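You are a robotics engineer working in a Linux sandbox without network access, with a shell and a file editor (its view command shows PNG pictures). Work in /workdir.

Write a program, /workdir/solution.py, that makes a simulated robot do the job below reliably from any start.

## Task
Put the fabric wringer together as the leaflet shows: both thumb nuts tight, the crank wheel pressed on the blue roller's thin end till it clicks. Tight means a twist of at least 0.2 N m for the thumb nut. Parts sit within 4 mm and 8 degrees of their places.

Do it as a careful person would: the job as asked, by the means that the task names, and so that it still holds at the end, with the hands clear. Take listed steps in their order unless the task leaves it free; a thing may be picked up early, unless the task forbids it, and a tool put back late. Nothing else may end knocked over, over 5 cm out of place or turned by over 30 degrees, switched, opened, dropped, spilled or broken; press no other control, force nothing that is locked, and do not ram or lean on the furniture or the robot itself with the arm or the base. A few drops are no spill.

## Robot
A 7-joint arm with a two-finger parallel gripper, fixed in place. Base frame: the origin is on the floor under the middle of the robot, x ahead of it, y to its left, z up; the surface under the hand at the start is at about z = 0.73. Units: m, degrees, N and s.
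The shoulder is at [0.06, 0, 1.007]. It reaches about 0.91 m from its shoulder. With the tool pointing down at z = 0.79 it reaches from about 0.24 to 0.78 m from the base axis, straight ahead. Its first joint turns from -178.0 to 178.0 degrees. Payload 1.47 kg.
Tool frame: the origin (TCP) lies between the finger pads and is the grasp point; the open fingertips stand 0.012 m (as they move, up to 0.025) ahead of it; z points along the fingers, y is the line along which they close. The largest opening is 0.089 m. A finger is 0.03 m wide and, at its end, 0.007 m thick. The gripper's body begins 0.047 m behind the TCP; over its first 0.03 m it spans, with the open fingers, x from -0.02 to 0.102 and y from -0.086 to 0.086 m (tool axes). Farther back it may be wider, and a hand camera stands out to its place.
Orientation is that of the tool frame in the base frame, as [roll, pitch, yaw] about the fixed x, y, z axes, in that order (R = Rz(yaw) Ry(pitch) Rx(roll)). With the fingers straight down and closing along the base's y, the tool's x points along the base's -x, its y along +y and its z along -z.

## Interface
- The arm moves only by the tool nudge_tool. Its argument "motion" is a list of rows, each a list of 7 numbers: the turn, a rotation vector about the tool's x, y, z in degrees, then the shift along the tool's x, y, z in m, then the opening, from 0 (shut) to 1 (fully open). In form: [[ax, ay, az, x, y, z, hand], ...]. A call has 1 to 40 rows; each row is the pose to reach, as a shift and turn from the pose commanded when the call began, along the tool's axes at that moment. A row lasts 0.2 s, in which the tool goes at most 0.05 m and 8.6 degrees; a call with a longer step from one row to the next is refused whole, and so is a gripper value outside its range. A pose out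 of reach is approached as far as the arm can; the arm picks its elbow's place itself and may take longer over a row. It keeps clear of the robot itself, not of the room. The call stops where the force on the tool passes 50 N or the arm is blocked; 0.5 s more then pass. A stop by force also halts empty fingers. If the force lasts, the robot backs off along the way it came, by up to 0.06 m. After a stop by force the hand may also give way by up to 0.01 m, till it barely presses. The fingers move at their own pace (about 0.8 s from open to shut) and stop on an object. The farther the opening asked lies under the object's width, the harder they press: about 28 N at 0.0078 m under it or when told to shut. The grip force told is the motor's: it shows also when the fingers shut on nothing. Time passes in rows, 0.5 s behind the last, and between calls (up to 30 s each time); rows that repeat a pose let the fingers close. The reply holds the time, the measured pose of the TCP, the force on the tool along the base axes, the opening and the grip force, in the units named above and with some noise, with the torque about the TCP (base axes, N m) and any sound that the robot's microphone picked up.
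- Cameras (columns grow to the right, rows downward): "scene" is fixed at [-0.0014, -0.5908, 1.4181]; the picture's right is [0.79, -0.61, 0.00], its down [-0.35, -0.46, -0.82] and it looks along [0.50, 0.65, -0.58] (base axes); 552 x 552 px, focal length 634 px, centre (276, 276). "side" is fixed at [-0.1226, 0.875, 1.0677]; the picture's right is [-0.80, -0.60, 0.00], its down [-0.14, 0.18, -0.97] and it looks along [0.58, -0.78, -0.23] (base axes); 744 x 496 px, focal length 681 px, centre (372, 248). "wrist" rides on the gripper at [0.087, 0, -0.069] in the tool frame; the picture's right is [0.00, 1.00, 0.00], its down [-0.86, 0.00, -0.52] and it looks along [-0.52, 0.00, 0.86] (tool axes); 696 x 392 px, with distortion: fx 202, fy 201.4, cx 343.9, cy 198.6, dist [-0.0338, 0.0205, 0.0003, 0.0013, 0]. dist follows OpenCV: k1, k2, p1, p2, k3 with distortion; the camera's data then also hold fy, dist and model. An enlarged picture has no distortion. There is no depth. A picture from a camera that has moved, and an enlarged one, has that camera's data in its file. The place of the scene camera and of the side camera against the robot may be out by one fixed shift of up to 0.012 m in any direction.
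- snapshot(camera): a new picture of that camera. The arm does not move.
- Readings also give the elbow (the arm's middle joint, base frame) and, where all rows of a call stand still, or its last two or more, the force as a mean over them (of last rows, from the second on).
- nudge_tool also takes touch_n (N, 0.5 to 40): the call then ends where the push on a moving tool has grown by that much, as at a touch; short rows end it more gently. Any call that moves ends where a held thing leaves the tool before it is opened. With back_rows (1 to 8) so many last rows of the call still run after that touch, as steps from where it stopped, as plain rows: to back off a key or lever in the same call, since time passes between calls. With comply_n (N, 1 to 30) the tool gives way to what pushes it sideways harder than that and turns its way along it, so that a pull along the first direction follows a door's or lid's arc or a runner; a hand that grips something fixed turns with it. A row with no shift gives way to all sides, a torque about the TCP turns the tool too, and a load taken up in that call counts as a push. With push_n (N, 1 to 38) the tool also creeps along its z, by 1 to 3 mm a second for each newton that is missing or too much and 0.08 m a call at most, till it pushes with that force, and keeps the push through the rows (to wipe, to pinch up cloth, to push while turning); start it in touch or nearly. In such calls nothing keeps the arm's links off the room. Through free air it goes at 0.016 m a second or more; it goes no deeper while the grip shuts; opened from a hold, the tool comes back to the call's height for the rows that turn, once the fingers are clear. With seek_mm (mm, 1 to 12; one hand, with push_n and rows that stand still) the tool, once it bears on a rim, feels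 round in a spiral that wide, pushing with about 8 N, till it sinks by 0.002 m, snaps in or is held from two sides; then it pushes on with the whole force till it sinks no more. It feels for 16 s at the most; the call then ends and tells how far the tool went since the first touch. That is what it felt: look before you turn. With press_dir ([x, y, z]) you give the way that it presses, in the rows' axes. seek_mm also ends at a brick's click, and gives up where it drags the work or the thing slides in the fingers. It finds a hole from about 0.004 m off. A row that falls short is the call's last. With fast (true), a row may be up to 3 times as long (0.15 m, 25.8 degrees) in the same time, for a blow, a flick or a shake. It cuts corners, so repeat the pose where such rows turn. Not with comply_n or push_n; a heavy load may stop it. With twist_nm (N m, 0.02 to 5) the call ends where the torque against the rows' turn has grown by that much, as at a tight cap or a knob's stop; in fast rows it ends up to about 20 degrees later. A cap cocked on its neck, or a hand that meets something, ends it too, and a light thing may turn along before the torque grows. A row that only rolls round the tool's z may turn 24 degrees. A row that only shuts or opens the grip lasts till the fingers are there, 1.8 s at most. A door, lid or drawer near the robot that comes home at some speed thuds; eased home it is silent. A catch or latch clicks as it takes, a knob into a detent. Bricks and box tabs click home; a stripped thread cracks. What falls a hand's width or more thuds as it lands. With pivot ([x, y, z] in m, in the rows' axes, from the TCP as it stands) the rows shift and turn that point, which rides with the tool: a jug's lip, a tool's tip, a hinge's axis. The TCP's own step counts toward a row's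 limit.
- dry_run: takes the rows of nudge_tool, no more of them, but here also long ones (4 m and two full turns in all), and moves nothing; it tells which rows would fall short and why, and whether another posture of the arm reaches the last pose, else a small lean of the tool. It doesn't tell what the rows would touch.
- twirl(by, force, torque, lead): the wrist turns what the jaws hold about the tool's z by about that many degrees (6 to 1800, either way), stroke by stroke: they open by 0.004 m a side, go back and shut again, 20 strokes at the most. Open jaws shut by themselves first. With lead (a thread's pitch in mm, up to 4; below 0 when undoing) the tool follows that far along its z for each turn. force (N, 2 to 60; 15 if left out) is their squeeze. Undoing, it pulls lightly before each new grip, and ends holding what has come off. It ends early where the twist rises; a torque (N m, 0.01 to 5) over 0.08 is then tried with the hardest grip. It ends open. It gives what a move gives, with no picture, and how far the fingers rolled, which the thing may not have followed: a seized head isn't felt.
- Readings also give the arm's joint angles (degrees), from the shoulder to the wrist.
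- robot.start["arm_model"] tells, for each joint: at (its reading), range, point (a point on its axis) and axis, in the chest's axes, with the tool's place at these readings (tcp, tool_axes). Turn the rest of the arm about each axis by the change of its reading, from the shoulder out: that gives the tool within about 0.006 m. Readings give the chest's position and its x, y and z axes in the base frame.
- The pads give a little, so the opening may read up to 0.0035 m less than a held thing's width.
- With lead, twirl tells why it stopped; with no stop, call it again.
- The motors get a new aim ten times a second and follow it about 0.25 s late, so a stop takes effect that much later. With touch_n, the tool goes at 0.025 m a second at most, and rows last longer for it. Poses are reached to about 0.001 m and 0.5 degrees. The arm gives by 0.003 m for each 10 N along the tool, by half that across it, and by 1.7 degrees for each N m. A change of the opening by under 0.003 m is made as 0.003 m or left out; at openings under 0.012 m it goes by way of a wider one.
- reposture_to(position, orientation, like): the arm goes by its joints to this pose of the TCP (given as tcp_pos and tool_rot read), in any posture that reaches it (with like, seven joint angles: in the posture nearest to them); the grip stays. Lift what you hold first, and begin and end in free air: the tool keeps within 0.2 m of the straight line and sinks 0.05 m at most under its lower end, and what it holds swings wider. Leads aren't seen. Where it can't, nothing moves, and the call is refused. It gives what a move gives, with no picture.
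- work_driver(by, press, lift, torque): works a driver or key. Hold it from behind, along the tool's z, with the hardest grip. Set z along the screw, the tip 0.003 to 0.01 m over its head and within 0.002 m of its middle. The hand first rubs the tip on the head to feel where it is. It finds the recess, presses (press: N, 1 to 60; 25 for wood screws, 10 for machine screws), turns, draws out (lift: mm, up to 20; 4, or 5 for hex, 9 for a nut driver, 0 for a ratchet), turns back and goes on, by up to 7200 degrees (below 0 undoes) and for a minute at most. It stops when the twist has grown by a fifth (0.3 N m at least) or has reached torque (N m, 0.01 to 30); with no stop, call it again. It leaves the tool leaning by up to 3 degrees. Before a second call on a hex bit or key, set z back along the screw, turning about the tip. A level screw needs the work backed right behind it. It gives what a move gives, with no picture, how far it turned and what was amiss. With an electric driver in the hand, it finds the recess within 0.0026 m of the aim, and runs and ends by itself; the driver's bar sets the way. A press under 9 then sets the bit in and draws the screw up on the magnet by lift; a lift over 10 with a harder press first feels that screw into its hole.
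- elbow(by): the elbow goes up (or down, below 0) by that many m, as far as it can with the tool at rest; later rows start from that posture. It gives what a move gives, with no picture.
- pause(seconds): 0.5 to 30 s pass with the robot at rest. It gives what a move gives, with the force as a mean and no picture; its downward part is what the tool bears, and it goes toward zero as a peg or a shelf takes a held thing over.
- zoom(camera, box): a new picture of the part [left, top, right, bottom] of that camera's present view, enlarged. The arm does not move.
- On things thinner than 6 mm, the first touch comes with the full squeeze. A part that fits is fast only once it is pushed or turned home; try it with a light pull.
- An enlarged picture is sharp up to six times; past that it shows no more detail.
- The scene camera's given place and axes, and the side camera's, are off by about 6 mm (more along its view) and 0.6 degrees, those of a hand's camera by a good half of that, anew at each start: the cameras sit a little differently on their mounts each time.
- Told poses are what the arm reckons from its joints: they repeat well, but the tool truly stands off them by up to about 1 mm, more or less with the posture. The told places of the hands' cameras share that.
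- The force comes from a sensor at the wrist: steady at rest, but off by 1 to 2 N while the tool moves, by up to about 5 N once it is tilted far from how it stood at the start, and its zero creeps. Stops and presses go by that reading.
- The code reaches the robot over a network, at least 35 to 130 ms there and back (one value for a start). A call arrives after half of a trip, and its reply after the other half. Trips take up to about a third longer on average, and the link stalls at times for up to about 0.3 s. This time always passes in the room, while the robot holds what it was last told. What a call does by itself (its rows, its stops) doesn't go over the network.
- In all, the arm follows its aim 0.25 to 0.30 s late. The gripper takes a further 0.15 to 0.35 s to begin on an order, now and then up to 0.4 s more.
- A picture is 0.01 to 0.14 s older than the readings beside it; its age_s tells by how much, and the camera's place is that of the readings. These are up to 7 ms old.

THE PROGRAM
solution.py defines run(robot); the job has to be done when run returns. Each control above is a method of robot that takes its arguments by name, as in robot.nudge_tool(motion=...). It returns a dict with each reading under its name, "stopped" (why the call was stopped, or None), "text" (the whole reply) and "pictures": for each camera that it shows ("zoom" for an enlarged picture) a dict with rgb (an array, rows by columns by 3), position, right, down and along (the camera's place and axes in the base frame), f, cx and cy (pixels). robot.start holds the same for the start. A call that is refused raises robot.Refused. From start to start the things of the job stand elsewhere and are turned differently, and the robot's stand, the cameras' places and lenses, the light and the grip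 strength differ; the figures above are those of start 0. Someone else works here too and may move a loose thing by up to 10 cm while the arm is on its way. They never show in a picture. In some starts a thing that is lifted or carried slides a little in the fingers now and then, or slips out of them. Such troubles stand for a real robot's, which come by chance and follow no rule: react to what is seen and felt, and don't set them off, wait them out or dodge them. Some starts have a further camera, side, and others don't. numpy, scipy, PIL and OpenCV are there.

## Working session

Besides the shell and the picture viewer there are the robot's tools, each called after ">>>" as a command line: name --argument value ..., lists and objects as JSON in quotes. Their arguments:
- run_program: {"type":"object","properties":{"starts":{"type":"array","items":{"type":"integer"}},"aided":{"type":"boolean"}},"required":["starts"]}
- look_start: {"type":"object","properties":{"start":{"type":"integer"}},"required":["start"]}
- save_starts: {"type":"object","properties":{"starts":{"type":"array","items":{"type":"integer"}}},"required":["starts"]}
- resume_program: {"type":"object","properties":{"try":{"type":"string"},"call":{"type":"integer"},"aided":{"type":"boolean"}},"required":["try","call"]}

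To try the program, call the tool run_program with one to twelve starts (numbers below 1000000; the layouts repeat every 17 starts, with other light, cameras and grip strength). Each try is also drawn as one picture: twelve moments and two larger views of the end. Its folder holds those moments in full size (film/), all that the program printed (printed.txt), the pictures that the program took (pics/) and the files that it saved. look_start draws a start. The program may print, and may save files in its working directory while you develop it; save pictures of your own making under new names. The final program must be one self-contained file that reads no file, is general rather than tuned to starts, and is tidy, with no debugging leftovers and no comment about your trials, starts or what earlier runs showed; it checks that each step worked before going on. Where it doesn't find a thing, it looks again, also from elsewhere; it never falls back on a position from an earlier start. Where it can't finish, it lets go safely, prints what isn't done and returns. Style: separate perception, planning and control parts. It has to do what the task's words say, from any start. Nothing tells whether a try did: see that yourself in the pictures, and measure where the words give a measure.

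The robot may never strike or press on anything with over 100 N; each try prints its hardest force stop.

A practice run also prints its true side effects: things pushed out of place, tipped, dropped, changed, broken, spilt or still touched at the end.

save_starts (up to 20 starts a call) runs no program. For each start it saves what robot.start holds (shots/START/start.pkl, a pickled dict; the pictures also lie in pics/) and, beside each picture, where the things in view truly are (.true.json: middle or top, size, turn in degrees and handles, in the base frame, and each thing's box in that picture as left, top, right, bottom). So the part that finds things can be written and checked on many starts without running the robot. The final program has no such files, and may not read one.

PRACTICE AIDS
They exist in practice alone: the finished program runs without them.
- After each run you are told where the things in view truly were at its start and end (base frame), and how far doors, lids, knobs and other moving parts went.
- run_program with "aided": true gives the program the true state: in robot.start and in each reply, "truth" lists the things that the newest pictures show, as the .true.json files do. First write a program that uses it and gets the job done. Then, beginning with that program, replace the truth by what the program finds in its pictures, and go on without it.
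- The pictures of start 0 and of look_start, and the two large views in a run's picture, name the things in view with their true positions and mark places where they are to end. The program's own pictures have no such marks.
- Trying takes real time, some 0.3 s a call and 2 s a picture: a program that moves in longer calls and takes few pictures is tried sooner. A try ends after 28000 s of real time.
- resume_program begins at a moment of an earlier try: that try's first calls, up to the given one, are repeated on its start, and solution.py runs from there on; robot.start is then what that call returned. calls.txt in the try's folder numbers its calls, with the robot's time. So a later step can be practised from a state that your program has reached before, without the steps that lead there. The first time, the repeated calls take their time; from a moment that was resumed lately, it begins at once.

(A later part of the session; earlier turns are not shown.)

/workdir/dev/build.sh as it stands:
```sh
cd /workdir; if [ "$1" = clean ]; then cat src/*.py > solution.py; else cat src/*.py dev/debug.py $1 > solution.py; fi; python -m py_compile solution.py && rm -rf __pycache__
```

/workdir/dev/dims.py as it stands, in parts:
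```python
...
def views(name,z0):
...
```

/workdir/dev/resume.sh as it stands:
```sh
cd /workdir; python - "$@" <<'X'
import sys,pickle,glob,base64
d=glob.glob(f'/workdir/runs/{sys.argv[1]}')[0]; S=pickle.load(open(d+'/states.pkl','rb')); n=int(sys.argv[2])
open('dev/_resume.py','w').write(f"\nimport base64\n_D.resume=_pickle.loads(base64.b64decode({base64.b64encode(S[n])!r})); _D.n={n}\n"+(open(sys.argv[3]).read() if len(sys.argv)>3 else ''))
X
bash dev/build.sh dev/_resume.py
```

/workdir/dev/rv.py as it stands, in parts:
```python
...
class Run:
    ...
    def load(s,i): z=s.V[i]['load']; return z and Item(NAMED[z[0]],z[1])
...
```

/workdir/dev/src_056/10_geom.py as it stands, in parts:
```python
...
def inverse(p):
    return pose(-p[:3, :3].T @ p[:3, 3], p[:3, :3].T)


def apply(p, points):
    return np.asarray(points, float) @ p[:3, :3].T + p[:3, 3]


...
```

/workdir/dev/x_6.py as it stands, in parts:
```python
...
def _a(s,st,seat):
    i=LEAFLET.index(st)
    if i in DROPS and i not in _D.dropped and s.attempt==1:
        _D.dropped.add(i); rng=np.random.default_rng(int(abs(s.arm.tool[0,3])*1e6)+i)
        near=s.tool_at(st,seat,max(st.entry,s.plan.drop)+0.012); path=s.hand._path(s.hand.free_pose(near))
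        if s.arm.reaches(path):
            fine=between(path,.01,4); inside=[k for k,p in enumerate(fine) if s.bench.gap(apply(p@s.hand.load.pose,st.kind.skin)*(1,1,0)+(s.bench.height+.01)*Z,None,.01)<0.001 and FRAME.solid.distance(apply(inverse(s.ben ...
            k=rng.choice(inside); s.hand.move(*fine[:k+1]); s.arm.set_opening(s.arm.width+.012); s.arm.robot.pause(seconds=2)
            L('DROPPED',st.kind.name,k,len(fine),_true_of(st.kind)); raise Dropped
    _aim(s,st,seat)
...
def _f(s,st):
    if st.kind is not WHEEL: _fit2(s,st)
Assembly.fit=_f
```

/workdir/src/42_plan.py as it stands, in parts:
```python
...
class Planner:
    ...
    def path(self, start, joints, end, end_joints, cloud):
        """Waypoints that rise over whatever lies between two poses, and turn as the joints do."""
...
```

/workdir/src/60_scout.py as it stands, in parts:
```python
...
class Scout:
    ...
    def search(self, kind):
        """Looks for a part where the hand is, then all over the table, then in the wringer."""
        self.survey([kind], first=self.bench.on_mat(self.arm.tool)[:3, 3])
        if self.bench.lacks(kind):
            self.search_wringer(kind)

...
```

>>> resume_program --try "061_start146" --call 109 --aided true

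```text
start 146: the program ran to its end; ended at 497 s after 149 calls; force stops 0; side effects: none; picture: runs/062_start146/film.png
truly, at the start (base frame, m): wringer frame middle [0.477, 0.431, 0.819], turned -45.0 degrees; drip pan middle [0.666, 0.155, 0.747], turned -45.0 degrees; blue drive roller middle [0.262, 0.634, 0.764], turned -135.0 degrees; white roller middle [0.306, 0.692, 0.764], turned -135.0 degrees; top bar middle [0.184, 0.571, 0.745], turned -45.0 degrees; brass bearing middle [0.345, 0.434, 0.748], turned -169.0 degrees; pressure block middle [0.307, 0.472, 0.752], turned 139.0 degrees; red spring middle [0.415, 0.336, 0.749], turned 64.0 degrees; guide rod middle [0.706, 0.236, 0.757], turned 45.0 degrees; brass bearing middle [0.435, 0.162, 0.748], turned -165.0 degrees; pressure block middle [0.349, 0.267, 0.752], turned -176.0 degrees; red spring middle [0.305, 0.326, 0.749], turned -7.0 degrees; guide rod middle [0.74, 0.269, 0.757], turned 45.0 degrees; thumb nut middle [0.377, 0.374, 0.746], turned 179.0 degrees; thumb nut middle [0.559, 0.128, 0.746], turned -45.0 degrees; crank wheel middle [0.623, 0.056, 0.767], turned -45.0 degrees
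truly, at the end (base frame, m): wringer frame middle [0.477, 0.431, 0.819], turned -45.0 degrees; drip pan middle [0.477, 0.431, 0.76], turned 135.0 degrees; blue drive roller middle [0.262, 0.634, 0.764], turned -135.0 degrees; white roller middle [0.306, 0.692, 0.764], turned -135.0 degrees; top bar middle [0.184, 0.571, 0.745], turned -45.0 degrees; brass bearing middle [0.345, 0.434, 0.748], turned -169.0 degrees; pressure block middle [0.307, 0.472, 0.752], turned 139.0 degrees; red spring middle [0.413, 0.336, 0.749], turned 65.0 degrees; guide rod middle [0.706, 0.236, 0.757], turned 45.0 degrees; brass bearing middle [0.435, 0.162, 0.748], turned -165.0 degrees; pressure block middle [0.349, 0.267, 0.752], turned -176.0 degrees; red spring middle [0.305, 0.326, 0.749], turned -7.0 degrees; guide rod middle [0.74, 0.269, 0.757], turned 45.0 degrees; thumb nut middle [0.377, 0.374, 0.746], turned 179.0 degrees; thumb nut middle [0.559, 0.128, 0.746], turned -45.0 degrees; crank wheel middle [0.623, 0.056, 0.767], turned -45.0 degrees
drip pan: the hand can't get at it
Not fitted: bearing, bearing, blue roller, white roller, pressure block, pressure block, spring, spring, top bar, thumb nut, thumb nut, guide rod, guide rod, crank wheel
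real 296 cpu 97
```

```bash
cd /workdir && cut -c1-190 runs/062_start146/log.txt | grep -v "  feel\|locate"
```

```text
110 0s STEP drip pan 1
141 256s survey bar94 nut90 wheel90 nut88 spring87 block83 roller82 block79 bearing78 bearing78 spring71 roller69 rod61 rod59 pan41
147 266s in wringer pan76[55.8 -1.2 21.7]true[1.2 0.3 3.7] tilt0
147 266s  inspect drip pan
153 273s  confirm drip pan pic13 [-1.6 -3.1 -0.5][ 0.   0.  -0.9] up 1.0 z 13.3 true[0.9 3.8 4.2] tilt0
153 273s SETBACK the hand can't get at it ['_f', '_skip', 'fit', 'put_in', 'fetch']
153 273s STEP drip pan 2
184 351s survey bar94 wheel89 nut87 nut85 spring83 roller82 bearing82 block81 bearing78 block76 spring74 roller69 rod61 rod59 pan41
190 362s in wringer pan47[55.9 -1.1 21.7]true[1.  0.3 3.8] tilt0
190 362s  inspect drip pan
196 368s  confirm drip pan pic27 [ 0.1 -4.4 -0.4][-0.  0.  0.] up 1.0 z 13.3 true[-1.4  3.9  4.2] tilt0
204 399s  drag drip pan [-38.6 -10.4   0. ]
204 399s  inspect drip pan
210 405s  confirm drip pan pic29 [ 0.7 -1.1  4.4][-2.9  1.1 -6.2] up 1.0 z 17.7 true[-1.6  0.8 -0.2] tilt0
219 436s  drag drip pan [-20.   34.6   0. ]
225 444s  confirm drip pan pic31 [-1.4 11.7 -3.8][ 3.  -1.   0.3] up 1.0 z 13.3 true[-0.2 -1.4  2.2] tilt4
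231 449s  confirm drip pan pic33 [-1.9 -0.5  0. ][ 0.   0.  -0.1] up 1.0 z 13.3 true[ 1.3 -0.1  2.2] tilt4
231 449s  pick drip pan cost 1.2 tilt 0 0 drop 0 open 72 [ 12.  32.  40. 101. -24.  57.  35.]
237 456s   load pic34 0.59 [ 0.7 -0.2 -0.1][-0.   0.1  0.9] true[ 0.4  0.2 -2.1] tilt4 hold 0.62
241 464s   load pic35 0.5 [-0.  -0.4  0. ][-0.   0.   0.1] true[ 0.9 -0.2 -2.2] tilt4 
241 464s   frame pic35 0.79 0.47 [ 1.1 -0.  -0.2][ 0.  0. -0.]
245 473s   ease True 0.0 [ 0.1 -0.5  0.6]
252 490s   floor 4.1
256 493s   frame pic36 0.84 0.75 [-0.6  0.1 -0.1][0.  0.  0.1]
256 493s  fitted drip pan 0.77 None pic36:0.77/0.67 true[ 0.1  0.  -0.5] tilt0
```

```bash
cd /workdir && for d in runs/*/; do if [ -f $d/states.pkl ] && grep -q "STEP top bar 1" $d/log.txt; then echo -n "$(basename $d):$(grep -m1 'STEP top bar 1' $d/log.txt | cut -d' ' -f1) "; fi; done; echo; for r in 042_start85 046_start109 046_start114 035_start47 035_start49; do [ -f runs/$r/log.txt ] && (echo == $r; grep -A14 -B3 "SETBACK the part left" runs/$r/log.txt | grep -A17 -m1 "top bar" | cut -c1-150 | grep -E "confirm|SETB|pick"); done
```

```text
023_start0:408 023_start5:446 024_start0:409 026_start15:275 027_start1:240 027_start14:325 027_start16:304 027_start3:244 027_start4:271 027_start9:275 029_start1:327 029_start16:408 029_start2:371 030_start14:382 030_start16:306 030_start2:307 031_start0:326 031_start12:324 031_start5:314 031_start6:277 031_start7:394 031_start9:344 033_start21:291 033_start25:291 033_start27:272 033_start28:297 033_start30:323 033_start32:324 035_start35:315 035_start37:301 035_start38:288 035_start42:338 035_start44:316 035_start47:296 035_start49:374 037_start57:702 037_start60:617 038_start51:998 038_start57:702 038_start62:859 039_start70:382 039_start71:309 039_start75:367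 039_start76:351 039_start80:293 039_start82:350 040_start84:434 042_start100:393 042_start85:363 042_start86:336 042_start89:361 042_start90:303 042_start91:295 042_start94:326 042_start95:327 042_start96:361 042_start98:323 058_start120:0 059_start139:684 059_start142:325 059_start145:392 061_start148:710 
== 042_start85
387 597s  confirm top bar pic80 [-0.3 -0.7 -0.6][ 0.  0. -0.] up 1.0 z 0.0 true[ 0.2 -0.2 -0.4] tilt0
387 597s  pick top bar cost 0.3 tilt 0 0 drop 0 open 72 [ 14.  24.  39. 114. -20.  49. -28.]
391 602s SETBACK the fingers met something on the way down ['fit', 'put_in', 'fetch', 'take', 'grip']
399 613s SETBACK it isn't where it was seen ['fit', 'put_in', 'fetch', 'take', 'approach', 'confirm']
== 035_start47
320 474s  confirm top bar pic66 [1.1 0.4 0.1][0.  0.  0.1] up 1.0 z 0.0 true[ 0.9  0.2 -0.1] tilt0
320 474s  pick top bar cost 1.8 tilt 0 0 drop 0 open 63 [ 35.  23.  36. 115. -18.  47. 135.]
== 035_start49
396 576s  confirm top bar pic86 [-0.2 -0.4 -0.2][0. 0. 0.] up 1.0 z 0.0 true[ 0.5  0.3 -0.1] tilt0
396 576s  pick top bar cost 0.6 tilt 0 0 drop 0 open 72 [ 68.  48.  29.  74. -23.  64. -35.]
```

```bash
cd /workdir && sed -e 's/^DROPS=.*/DROPS=(9,)/' -e 's/if st.kind is not WHEEL: _fit2/if st.kind is BAR: _fit2/' -e 's/k=rng.choice(inside)/k=rng.choice(inside[len(inside)\/\/3:])/' dev/x_6.py > dev/x_8.py && bash dev/resume.sh 042_start86 336 dev/x_8.py
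```

```text
(no output)
```

>>> resume_program --try "042_start86" --call 336 --aided true

```text
start 86: the program ran to its end; ended at 552 s after 53 calls; force stops 0; side effects: none; picture: runs/063_start86/film.png
truly, at the start (base frame, m): wringer frame middle [0.437, 0.465, 0.819], turned -45.0 degrees; drip pan middle [0.628, 0.189, 0.747], turned -45.0 degrees; blue drive roller middle [0.221, 0.667, 0.764], turned -135.0 degrees; white roller middle [0.265, 0.725, 0.764], turned -135.0 degrees; top bar middle [0.144, 0.603, 0.745], turned -45.0 degrees; brass bearing middle [0.351, 0.33, 0.748], turned -163.0 degrees; pressure block middle [0.261, 0.483, 0.752], turned -38.0 degrees; red spring middle [0.342, 0.419, 0.749], turned 141.0 degrees; guide rod middle [0.667, 0.271, 0.757], turned 45.0 degrees; brass bearing middle [0.264, 0.346, 0.748], turned 5.0 degrees; pressure block middle [0.45, 0.301, 0.752], turned -148.0 degrees; red spring middle [0.391, 0.375, 0.749], turned 88.0 degrees; guide rod middle [0.701, 0.305, 0.757], turned 45.0 degrees; thumb nut middle [0.343, 0.252, 0.746], turned -48.0 degrees; thumb nut middle [0.421, 0.247, 0.746], turned 165.0 degrees; crank wheel middle [0.585, 0.091, 0.767], turned -45.0 degrees
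truly, at the end (base frame, m): wringer frame middle [0.437, 0.465, 0.819], turned -45.0 degrees; drip pan middle [0.437, 0.465, 0.76], turned 135.0 degrees; blue drive roller middle [0.444, 0.459, 0.791], turned -135.0 degrees; white roller middle [0.438, 0.465, 0.827], turned -135.0 degrees; top bar middle [0.437, 0.465, 0.879], turned -45.0 degrees; brass bearing middle [0.511, 0.391, 0.775], turned 134.0 degrees; pressure block middle [0.511, 0.391, 0.847], turned -45.0 degrees; red spring middle [0.362, 0.539, 0.862], turned 61.0 degrees; guide rod middle [0.667, 0.271, 0.757], turned 45.0 degrees; brass bearing middle [0.363, 0.54, 0.775], turned -45.0 degrees; pressure block middle [0.362, 0.539, 0.847], turned 135.0 degrees; red spring middle [0.511, 0.39, 0.862], turned 30.0 degrees; guide rod middle [0.701, 0.305, 0.757], turned 45.0 degrees; thumb nut middle [0.343, 0.252, 0.746], turned -48.0 degrees; thumb nut middle [0.421, 0.247, 0.746], turned 165.0 degrees; crank wheel middle [0.585, 0.091, 0.767], turned -45.0 degrees
top bar: the part left the fingers
Not fitted: thumb nut, thumb nut, guide rod, guide rod, crank wheel
real 65 cpu 6
```

```bash
cd /workdir && bash dev/resume.sh 042_start91 295 dev/x_8.py
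```

```text
(no output)
```

>>> resume_program --try "042_start91" --call 295 --aided true

```text
start 91: the program ran to its end; ended at 794 s after 254 calls; force stops 0; side effects: none; picture: runs/064_start91/film.png
truly, at the start (base frame, m): wringer frame middle [0.543, -0.153, 0.819], turned -89.0 degrees; drip pan middle [0.486, -0.484, 0.747], turned -89.0 degrees; blue drive roller middle [0.53, 0.142, 0.764], turned -179.0 degrees; white roller middle [0.602, 0.152, 0.764], turned -179.0 degrees; top bar middle [0.43, 0.151, 0.745], turned -89.0 degrees; brass bearing middle [0.427, -0.189, 0.748], turned 89.0 degrees; pressure block middle [0.439, -0.125, 0.752], turned 39.0 degrees; red spring middle [0.393, -0.067, 0.749], turned -129.0 degrees; guide rod middle [0.571, -0.453, 0.757], turned 1.0 degrees; brass bearing middle [0.332, -0.007, 0.748], turned -7.0 degrees; pressure block middle [0.427, -0.288, 0.752], turned 140.0 degrees; red spring middle [0.352, -0.283, 0.749], turned 28.0 degrees; guide rod middle [0.619, -0.453, 0.757], turned 1.0 degrees; thumb nut middle [0.323, -0.205, 0.746], turned 52.0 degrees; thumb nut middle [0.416, -0.239, 0.746], turned 6.0 degrees; crank wheel middle [0.387, -0.525, 0.767], turned -89.0 degrees
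truly, at the end (base frame, m): wringer frame middle [0.543, -0.153, 0.819], turned -89.0 degrees; drip pan middle [0.543, -0.153, 0.76], turned -90.0 degrees; blue drive roller middle [0.543, -0.163, 0.791], turned -180.0 degrees; white roller middle [0.544, -0.154, 0.827], turned 1.0 degrees; top bar middle [0.628, -0.122, 0.801], turned -155.0 degrees; brass bearing middle [0.541, -0.048, 0.775], turned 90.0 degrees; pressure block middle [0.544, -0.258, 0.847], turned 91.0 degrees; red spring middle [0.543, -0.048, 0.862], turned -118.0 degrees; guide rod middle [0.571, -0.453, 0.757], turned 1.0 degrees; brass bearing middle [0.544, -0.259, 0.775], turned -89.0 degrees; pressure block middle [0.543, -0.048, 0.847], turned -89.0 degrees; red spring middle [0.543, -0.258, 0.862], turned 75.0 degrees; guide rod middle [0.619, -0.453, 0.757], turned 1.0 degrees; thumb nut middle [0.323, -0.205, 0.746], turned 52.0 degrees; thumb nut middle [0.416, -0.239, 0.746], turned 6.0 degrees; crank wheel middle [0.387, -0.525, 0.767], turned -89.0 degrees
top bar: the part left the fingers
top bar: it isn't in its place
top bar: the hand can't get at it
top bar: the hand can't get at it
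top bar: the hand can't get at it
top bar: it isn't where it was seen
top bar: it isn't where it was seen
top bar: it isn't where it was seen
Not fitted: top bar, thumb nut, thumb nut, guide rod, guide rod, crank wheel
real 360 cpu 73
```

```bash
cd /workdir && for d in runs/06[34]*; do echo == $d; grep -E "STEP|DROPPED|SETBACK|in wringer|confirm|drag|fitted" $d/log.txt | cut -c1-170; done
```

```text
== runs/063_start86
337 0s STEP top bar 1
343 490s  confirm top bar pic1 [ 0.6 -1.1  0.3][0.  0.  0.1] up 1.0 z 0.0 true[-0.2  0.8  0.1] tilt0
354 510s DROPPED top bar 31 54 [(array([-194.8, -201.8,    5. ]), -19, 0)]
354 510s SETBACK the part left the fingers ['_f', '_skip', 'fit', 'put_in', 'line_up', '_a']
354 510s STEP top bar 2
363 520s  confirm top bar pic5 [ 1.6  0.2 -0.4][0.  0.  0.1] up 1.0 z 0.0 true[-0.8  1.4  0.1] tilt0
386 549s  fitted top bar 0.92 None pic9:0.92/0.49 true[ 0.3  0.9 -0.3] tilt0
== runs/064_start91
296 0s STEP top bar 1
302 421s  confirm top bar pic1 [-0.4 -0.6  0.3][0. 0. 0.] up 1.0 z 0.0 true[-0.2  1.  -0.4] tilt0
314 448s DROPPED top bar 64 74 [(array([-30.4,  84.7,  60.1]), -66, 33)]
314 448s SETBACK the part left the fingers ['_f', '_skip', 'fit', 'put_in', 'line_up', '_a']
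314 448s STEP top bar 2
323 458s  fitted top bar 0.21 None pic3:0.18/0.15 pic4:0.21/0.19 pic5:0.12/0.14 true[ 84.5  31.4 -78.5] tilt33
335 474s  fitted top bar 0.2 None pic7:0.12/0.13 pic8:0.20/0.20 pic9:0.18/0.14 true[ 85.   31.1 -78.3] tilt33
347 489s SETBACK it isn't in its place ['_f', '_skip', 'fit', 'check']
347 489s STEP top bar 3
353 495s  confirm top bar pic15 [ -2.1   6.5 -15.1][-2.5  2.4  1.9] up 1.0 z -16.5 true[  93.4 -266.8   72.1] tilt33
353 495s SETBACK the hand can't get at it ['_f', '_skip', 'fit', 'put_in', 'fetch']
353 495s STEP top bar 4
374 525s  confirm top bar pic22 [-14.7   2.2  -6.1][ 4.5 -0.3  0.3] up 1.0 z -6.0 true[  41.  -270.6   61.6] tilt33
374 525s SETBACK the hand can't get at it ['_f', '_skip', 'fit', 'put_in', 'fetch']
374 525s STEP top bar 5
411 586s in wringer bar44[-299.5    2.4    4.1]true[  86.5 -268.4   57.6] tilt33
417 593s  confirm top bar pic36 [ -1.1   6.2 -14. ][-1.9  2.7  2. ] up 1.0 z -16.0 true[  93.  -267.5   71.6] tilt33
417 593s SETBACK the hand can't get at it ['_f', '_skip', 'fit', 'put_in', 'fetch']
417 593s STEP top bar 6
454 654s in wringer bar43[-307.6   49.5    5.8]true[  39.5 -277.1   55.9] tilt33
460 661s SETBACK it isn't where it was seen ['_f', '_skip', 'fit', 'put_in', 'fetch', 'inspect', 'confirm']
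460 661s STEP top bar 7
497 719s in wringer bar43[-10.5  33.3  70.8]true[51.8 20.1 -9.1] tilt33
503 726s SETBACK it isn't where it was seen ['_f', '_skip', 'fit', 'put_in', 'fetch', 'take', 'approach', 'confirm']
503 726s STEP top bar 8
540 783s in wringer bar42[  5.8   9.2 112.2]true[ 75.7  36.8 -50.5] tilt33
546 789s SETBACK it isn't where it was seen ['_f', '_skip', 'fit', 'put_in', 'fetch', 'take', 'approach', 'confirm']
```

View /workdir/runs/064_start91/film.png

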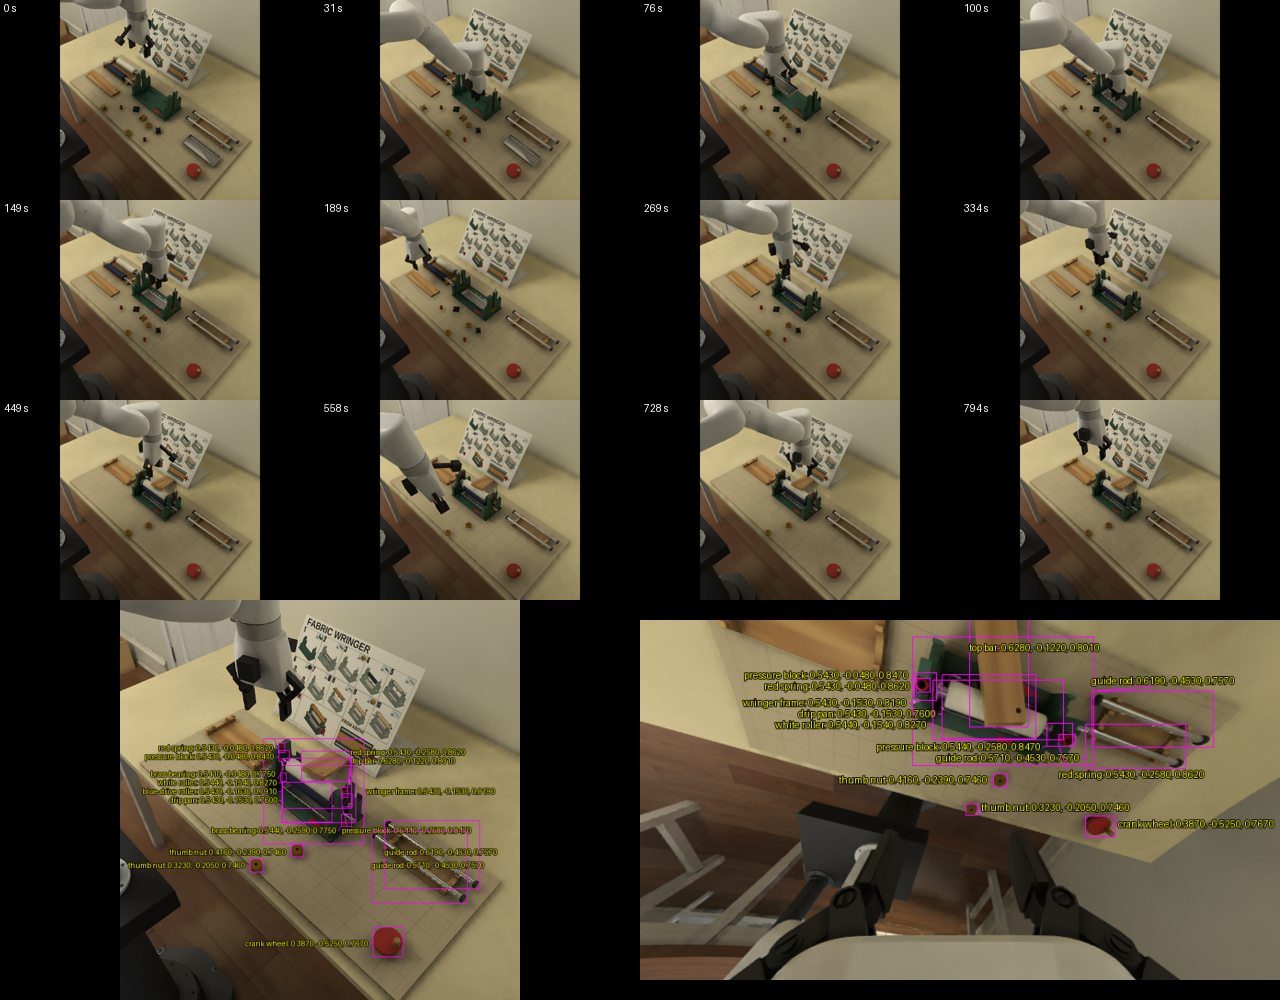

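```bash
cd /workdir && sed -n 30,203p src/32_find.py
```

```text
                   key=lambda p: np.trace(p[:3, :3].T @ other[:3, :3]))
        if self.kind.round:
            return pose(same[:3, 3], aligning(other[:3, 2], same[:3, 2]) @ other[:3, :3])
        return same

    def clashes(self, other):
        """Whether the two can't both be there."""
        return min(a.kind.solid.distance(apply(inverse(a.pose), [b.middle]))[0]
                   for a, b in ((self, other), (other, self))) < 7 * MM


def refine(item, views, spread, reach, screens=None):
    """The item fitted to the views; spread is along the base axes, x turned to its length.

    The last view is trusted; the others may be a little off, across the line to the last one.
    """
    anchor = item.anchor()
    unknown, held = Unknown(anchor, spread), inverse(anchor) @ item.pose
    sightings = []
    for view, hiding in zip(views, screens or [()] * len(views)):
        line = spin(Z, heading((view.eye - views[-1].eye)[:3, 3]))
        slack = [] if view is views[-1] else [Unknown(line, (0, 0.8, 0.3, 0, 0, 0)), inverse(line)]
        sightings.append(Sighting.of(view, item.kind.solid, *slack, unknown, held, screens=hiding))
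    fit(sightings, reach)
    support = np.average([s.support() for s in sightings], 0, [s.share + 1e-6 for s in sightings])
    item = Item(item.kind, unknown.pose @ held, support)
    item.share = max(s.share for s in sightings)
    return item


def peaks(image, floor, gap, most):
    """Column and row of the highest spots of an image."""
    tops = np.argwhere((image > floor) & (image == ndimage.maximum_filter(image, 2 * gap + 1)))
    found = []
    for top in sorted(tops, key=lambda at: -image[tuple(at)]):
        if all(np.abs(top[::-1] - other).max() > gap for other in found):
            found.append(top[::-1])
    return found[:most]


def overhead(centre, yaw, span, grain):
    """A camera far above a point, whose pixels are squares of that grain on the table."""
    size = round(span / grain)
    return Camera(pose(centre + 10 * Z, downward(yaw)), 10 / grain, [size / 2] * 2, [size] * 2)


def stamp(mask, rim):
    """Weights that give the mean of an image within a mask less the mean just around it."""
    around = cv2.dilate(mask, np.ones((2 * rim + 3,) * 2)) - cv2.dilate(mask, np.ones((3, 3)))
    return (mask / max(mask.sum(), 1) - around / max(around.sum(), 1)).astype(np.float32)


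def long_guesses(view, kind, colour, centre, span):
    """Poses at which a patch of the part's colour, length and width shows around a centre."""
    grain = 2.5 * MM
    length, width, height = kind.patch
    centre = centre + height * Z
    colour = cv2.GaussianBlur(colour, (0, 0), max(0.3, 0.4 * grain * view.scale(centre)))
    inner = 2 * np.round(kind.patch[:2] / grain / 2).astype(int) + 1
    found = []
    for yaw in range(0, 180, 3):
        camera = overhead(centre, yaw, span, grain)
        top = view.redraw(colour, camera, centre[2])
        within, outer = (cv2.boxFilter(top, -1, tuple(s), normalize=False)
                         for s in (inner, inner + 8))
        match = within / inner.prod() - (outer - within) / ((inner + 8).prod() - inner.prod())
        for _ in range(3):
            _, merit, _, (column, row) = cv2.minMaxLoc(match)
            found.append((merit, pose(camera.ground(column, row, centre[2]), turn(Z, yaw))))
            cv2.rectangle(match, (column - inner[0], row - inner[1] - 3),
                          (column + inner[0], row + inner[1] + 3), 0, -1)
    best = []
    for merit, where in sorted(found, key=lambda f: -f[0]):
        offsets = [np.abs(apply(inverse(other), where[:3, 3])) for other in best]
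        if merit > 0.25 and all(x > 0.6 * length or y > width + 0.01 for x, y, _ in offsets):
            best.append(where)
    rest = pose(rotation=kind.rests[0][:3, :3]) if kind.round else pose(-height * Z)
    flips = [UPRIGHT] if kind.reversible else [UPRIGHT, HALF_TURN]
    return [slid @ flip @ rest for where in best[:4] for flip in flips
            for slid in slides(view, kind, colour, where, rest)]


def slides(view, kind, colour, where, rest):
    """A long part's guess moved along its length, where a patch of colour places it worst."""
    if kind is not FRAME:
        return [where @ pose(slide * MM * X) for slide in (0, -7, 7)]
    options = [where @ pose(slide * MM * X) for slide in range(-48, 49, 6)]
    return [max(options, key=lambda at: colour_match(view, Item(kind, at @ rest), colour))]


def small_guesses(view, kind, colour, spot, height):
    """The resting poses near a spot whose silhouettes match the coloured pixels best."""
    size, margin = 72, 12
    camera = view.window(spot, 1.2 * kind.solid.radius + 12 * MM, size)
    blur = 0.4 * view.scale(spot) / camera.scale(spot)
    patch = view.redraw(cv2.GaussianBlur(colour, (0, 0), max(0.3, blur)), camera, spot[2])
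    found = []
    for rest in kind.rests:
        level = abs(rest[2, 2]) > 0.99
        matches = []
        for yaw in range(0, 180 if level else 360, 400 if level and kind.round else 12):
            where = pose(height * Z, turn(Z, yaw)) @ rest
            middle = apply(where, kind.solid.middle)
            where = shifted(where, camera.ground(*camera.centre - 0.5, middle[2]) - middle)
            mask = camera.silhouette((kind.solid, where))[margin:-margin, margin:-margin]
            _, merit, _, at = cv2.minMaxLoc(cv2.matchTemplate(patch, stamp(mask, 2), cv2.TM_CCORR))
            moved = camera.ground(*(camera.centre - 0.5 + at - margin), middle[2])
            matches.append((merit, shifted(where, moved - apply(where, kind.solid.middle))))
        found.append(max(matches, key=lambda m: m[0]))
    floor = max(0.3, 0.85 * max(merit for merit, _ in found))
    return [where for merit, where in found if merit > floor]


def colour_match(view, item, colour):
    """How much more of its colour the item's silhouette has than what lies just around it."""
    solid = item.kind.solid
    if item.kind.patch is not None and item.kind.round:
        solid = Solid(cylinders=[max(solid.cylinders / MM, key=lambda c: c[2] * (c[4] - c[3]))])
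    rim = max(2, round(2.5 * MM * view.scale(item.middle)))
    return float((stamp(view.silhouette((solid, item.pose)), rim) * colour).sum())


def find(view, kinds, centre, span, known=(), hints=(), props=()):
    """What may be parts of these kinds on the surface around a centre; some may be the same thing.

    known: bodies that are already accounted for and may hide things.  hints: items to try too.
    props: the solids among the known on which a part may lie.
    """
    taken, propping = (view.silhouette(*(body for body in known if (body[0] in props) == prop))
                       for prop in (False, True))
    taken, ground = cv2.dilate(taken, np.ones((3, 3))), np.maximum(view.colours["table"], propping)
    found = []
    for kind in kinds:
        colour = view.colours[kind.colour] * (1 - taken)
        if kind.patch is not None:
            guesses = long_guesses(view, kind, colour, centre, span)
            spread, reach = (5, 5, 6 if kind is FRAME else 2, 0, 0, 3), 7 * MM
        else:
            guesses = [where for spot in colour_spots(view, kind, colour, ground, centre, span)
                       for where in small_guesses(view, kind, colour, spot, centre[2])]
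            spread, reach = (3, 3, 3, 3, 3, 8), 2.5 * MM
        for where in guesses + [hint.pose for hint in hints if hint.kind is kind]:
            item = refine(Item(kind, where), [view], spread, reach, [known])
            match = max(0, colour_match(view, item, colour))
            item.merit = math.sqrt(item.merit * item.share * match)
            if kind.mark:
                mark = Sighting.of(view, kind.mark, item.pose, screens=known)
                item.merit *= 0.7 + 0.3 * (mark.support() if mark.share > 0.5 else 0.5)
            elif kind.patch is None and where[2, 2] < 0.99:
                item.merit *= 0.93
            found.append(item)
    return found


def colour_spots(view, kind, colour, ground, centre, span):
    """Places with a spot of the part's colour and about its size, and with ground around it."""
    grain, height = 2 * MM, centre[2] + kind.solid.middle[2]
    camera = overhead(centre, 0, span, grain)
    radius = 0.5 * kind.solid.radius / grain
    blur = max(0.3, 0.4 * grain * view.scale(centre))
    top, ground = (view.redraw(cv2.GaussianBlur(image, (0, 0), blur), camera, height)
                   for image in (colour, ground))
    spots = cv2.GaussianBlur(top, (0, 0), 0.8 * radius) - cv2.GaussianBlur(top, (0, 0), 3 * radius)
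    spots *= cv2.GaussianBlur(ground, (0, 0), 3 * radius) > 0.15
    return [camera.ground(*at, height) for at in peaks(spots, 0.2, round(2 * radius), 8)]


def sifted(items, floor=0.4):
    """The likely items, best first, less those that clash with a better or a newer one."""
    kept = []
    for item in sorted(items, key=lambda i: -i.merit * (0.65 if i.stale else 1)):
        if item.merit > floor and not any(item.clashes(other) for other in kept):
            kept.append(item)
    return sorted(kept, key=lambda i: -i.merit)
```

```bash
cd /workdir && cat > dev/v2.py <<'EOF'
exec(open('/workdir/dev/rv.py').read())
import re,os
for d in sorted(glob.glob('/workdir/runs/0[2-4]*')):
    n=d.split('/')[-1]
    if n[:3] in('037','038') or not os.path.exists(d+'/views.pkl'): continue
    lines=open(d+'/log.txt').read().split('\n'); V=None
    for i,l in enumerate(lines):
        if 'SETBACK the part left' in l:
            call=int(l.split()[0]); t=int(l.split()[1][:-1])
            pk=[x for x in lines[:i] if ' pick ' in x][-1]; t0=int(pk.split()[1][:-1]); name=pk.split('pick ')[1].split(' cost')[0]
            ld=[x for x in lines[:i] if ' hold ' in x]; t1=int(ld[-1].split()[1][:-1]) if ld else t0
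            V=V or pickle.load(open(d+'/views.pkl','rb')); before=[z for z in V if z['n']<=call][-1]
            F=before['frame']; p0=apply(inverse(F),before['tool'][:3,3])*1e3
            cf=[x for x in lines[i:] if ' confirm '+name in x]
            land=''
            if cf:
                m=re.search(r'pic(\d+)',cf[0])
                if m:
                    z=V[int(m.group(1))]; land=apply(inverse(F),z['tool'][:3,3])[:2]*1e3
            print(n,name,'dt',t-t1,'last look',p0.round(),'next',np.round(land) if len(land) else '', l.split("'")[-4:-1:2])
EOF
OMP_NUM_THREADS=1 python3 dev/v2.py
```

```text
022_start0 top bar dt 10 last look [-305. -110.   98.] next  ['move', 'move']
022_start15 spring dt 9 last look [-166. -226.  116.] next [-148. -105.] ['move', 'move']
027_start7 pressure block dt 9 last look [  41. -210.   30.] next [ 22. -97.] ['move', 'move']
029_start16 pressure block dt 3 last look [ 147. -203.   29.] next [-135. -153.] ['move', 'move']
030_start16 bearing dt 3 last look [-141. -212.   31.] next [-39. -86.] ['move', 'move']
030_start7 drip pan dt 30 last look [ 19. -86. 201.] next [ -60. -296.] ['move', 'move']
031_start7 top bar dt 2 last look [-330. -110.   25.] next [-281. -111.] ['move', 'move']
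031_start7 top bar dt 7 last look [-330. -110.   25.] next [-281. -111.] ['travel', 'move']
031_start7 top bar dt 5 last look [-281. -110.   25.] next [-244.  -82.] ['move', 'move']
031_start7 top bar dt 10 last look [-281. -110.   25.] next [-244.  -82.] ['travel', 'move']
031_start9 bearing dt 1 last look [ 123. -118.   31.] next [ -26. -197.] ['move', 'move']
033_start20 bearing dt 3 last look [ -23. -198.   31.] next  ['follow', '_halt']
033_start27 thumb nut dt 5 last look [ 272. -158.   27.] next [ -31. -113.] ['follow', '_halt']
033_start27 crank wheel dt 6 last look [ 365. -158.   31.] next [ 386. -210.] ['follow', '_halt']
033_start30 drip pan dt 1 last look [313. -62.  28.] next [250. -61.] ['follow', '_halt']
033_start30 bearing dt 3 last look [ -47. -210.   31.] next [177. -82.] ['follow', '_halt']
033_start30 pressure block dt 3 last look [ -34. -126.   30.] next [ -35. -124.] ['follow', '_halt']
033_start30 crank wheel dt 5 last look [ 374. -161.   31.] next  ['follow', '_halt']
035_start42 spring dt 3 last look [ -21. -121.   38.] next [-39. -79.] ['follow', '_halt']
035_start47 top bar dt 4 last look [-330. -108.   25.] next [-180.  -79.] ['follow', '_halt']
035_start49 bearing dt 1 last look [ 142. -200.   28.] next [ -1. -88.] ['follow', '_halt']
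035_start49 top bar dt 1 last look [-330. -110.   23.] next [-330. -110.] ['follow', '_halt']
039_start70 crank wheel dt 6 last look [120. 450.  29.] next [ 89. 248.] ['follow', '_halt']
039_start75 thumb nut dt 1 last look [160. -83.  27.] next [ -16. -221.] ['follow', '_halt']
039_start76 bearing dt 4 last look [  56. -206.   31.] next [  25. -106.] ['follow', '_halt']
039_start84 drip pan dt 4 last look [311. -61.  29.] next [275. -43.] ['follow', '_halt']
039_start84 spring dt 5 last look [ 102. -103.   41.] next [ 49. -75.] ['follow', '_halt']
040_start84 thumb nut dt 4 last look [ 212. -164.   29.] next [  11. -259.] ['follow', '_halt']
040_start84 crank wheel dt 6 last look [ 369. -154.   34.] next [ 245. -113.] ['follow', '_halt']
042_start100 pressure block dt 5 last look [ -85. -100.   31.] next [-12. -86.] ['follow', '_halt']
042_start100 pressure block dt 3 last look [ -41. -194.   27.] next [ -34. -224.] ['follow', '_halt']
042_start85 top bar dt 3 last look [-329. -110.   24.] next [-295.  -99.] ['follow', '_halt']
042_start89 bearing dt 2 last look [-18. -99.  30.] next [ -27. -107.] ['follow', '_halt']
042_start95 bearing dt 3 last look [-90. -95.  30.] next [ -79. -103.] ['follow', '_halt']
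042_start95 bearing dt 2 last look [-90. -95.  30.] next [ -79. -103.] ['follow', '_halt']
042_start98 bearing dt 4 last look [166. -85.  30.] next [ 144. -105.] ['follow', '_halt']
```

```bash
cd /workdir && bash dev/build.sh clean && awk 'length>100' solution.py | wc -l && wc -l solution.py && md5sum solution.py && (python3 -m pyflakes solution.py 2>/dev/null || true) && cp solution.py dev/solution_065.py && rm -rf dev/src_065 && cp -r src dev/src_065
```

```text
0
2808 solution.py
08ac62fa740c851c2c7e2416b9cc2fbd  solution.py
```

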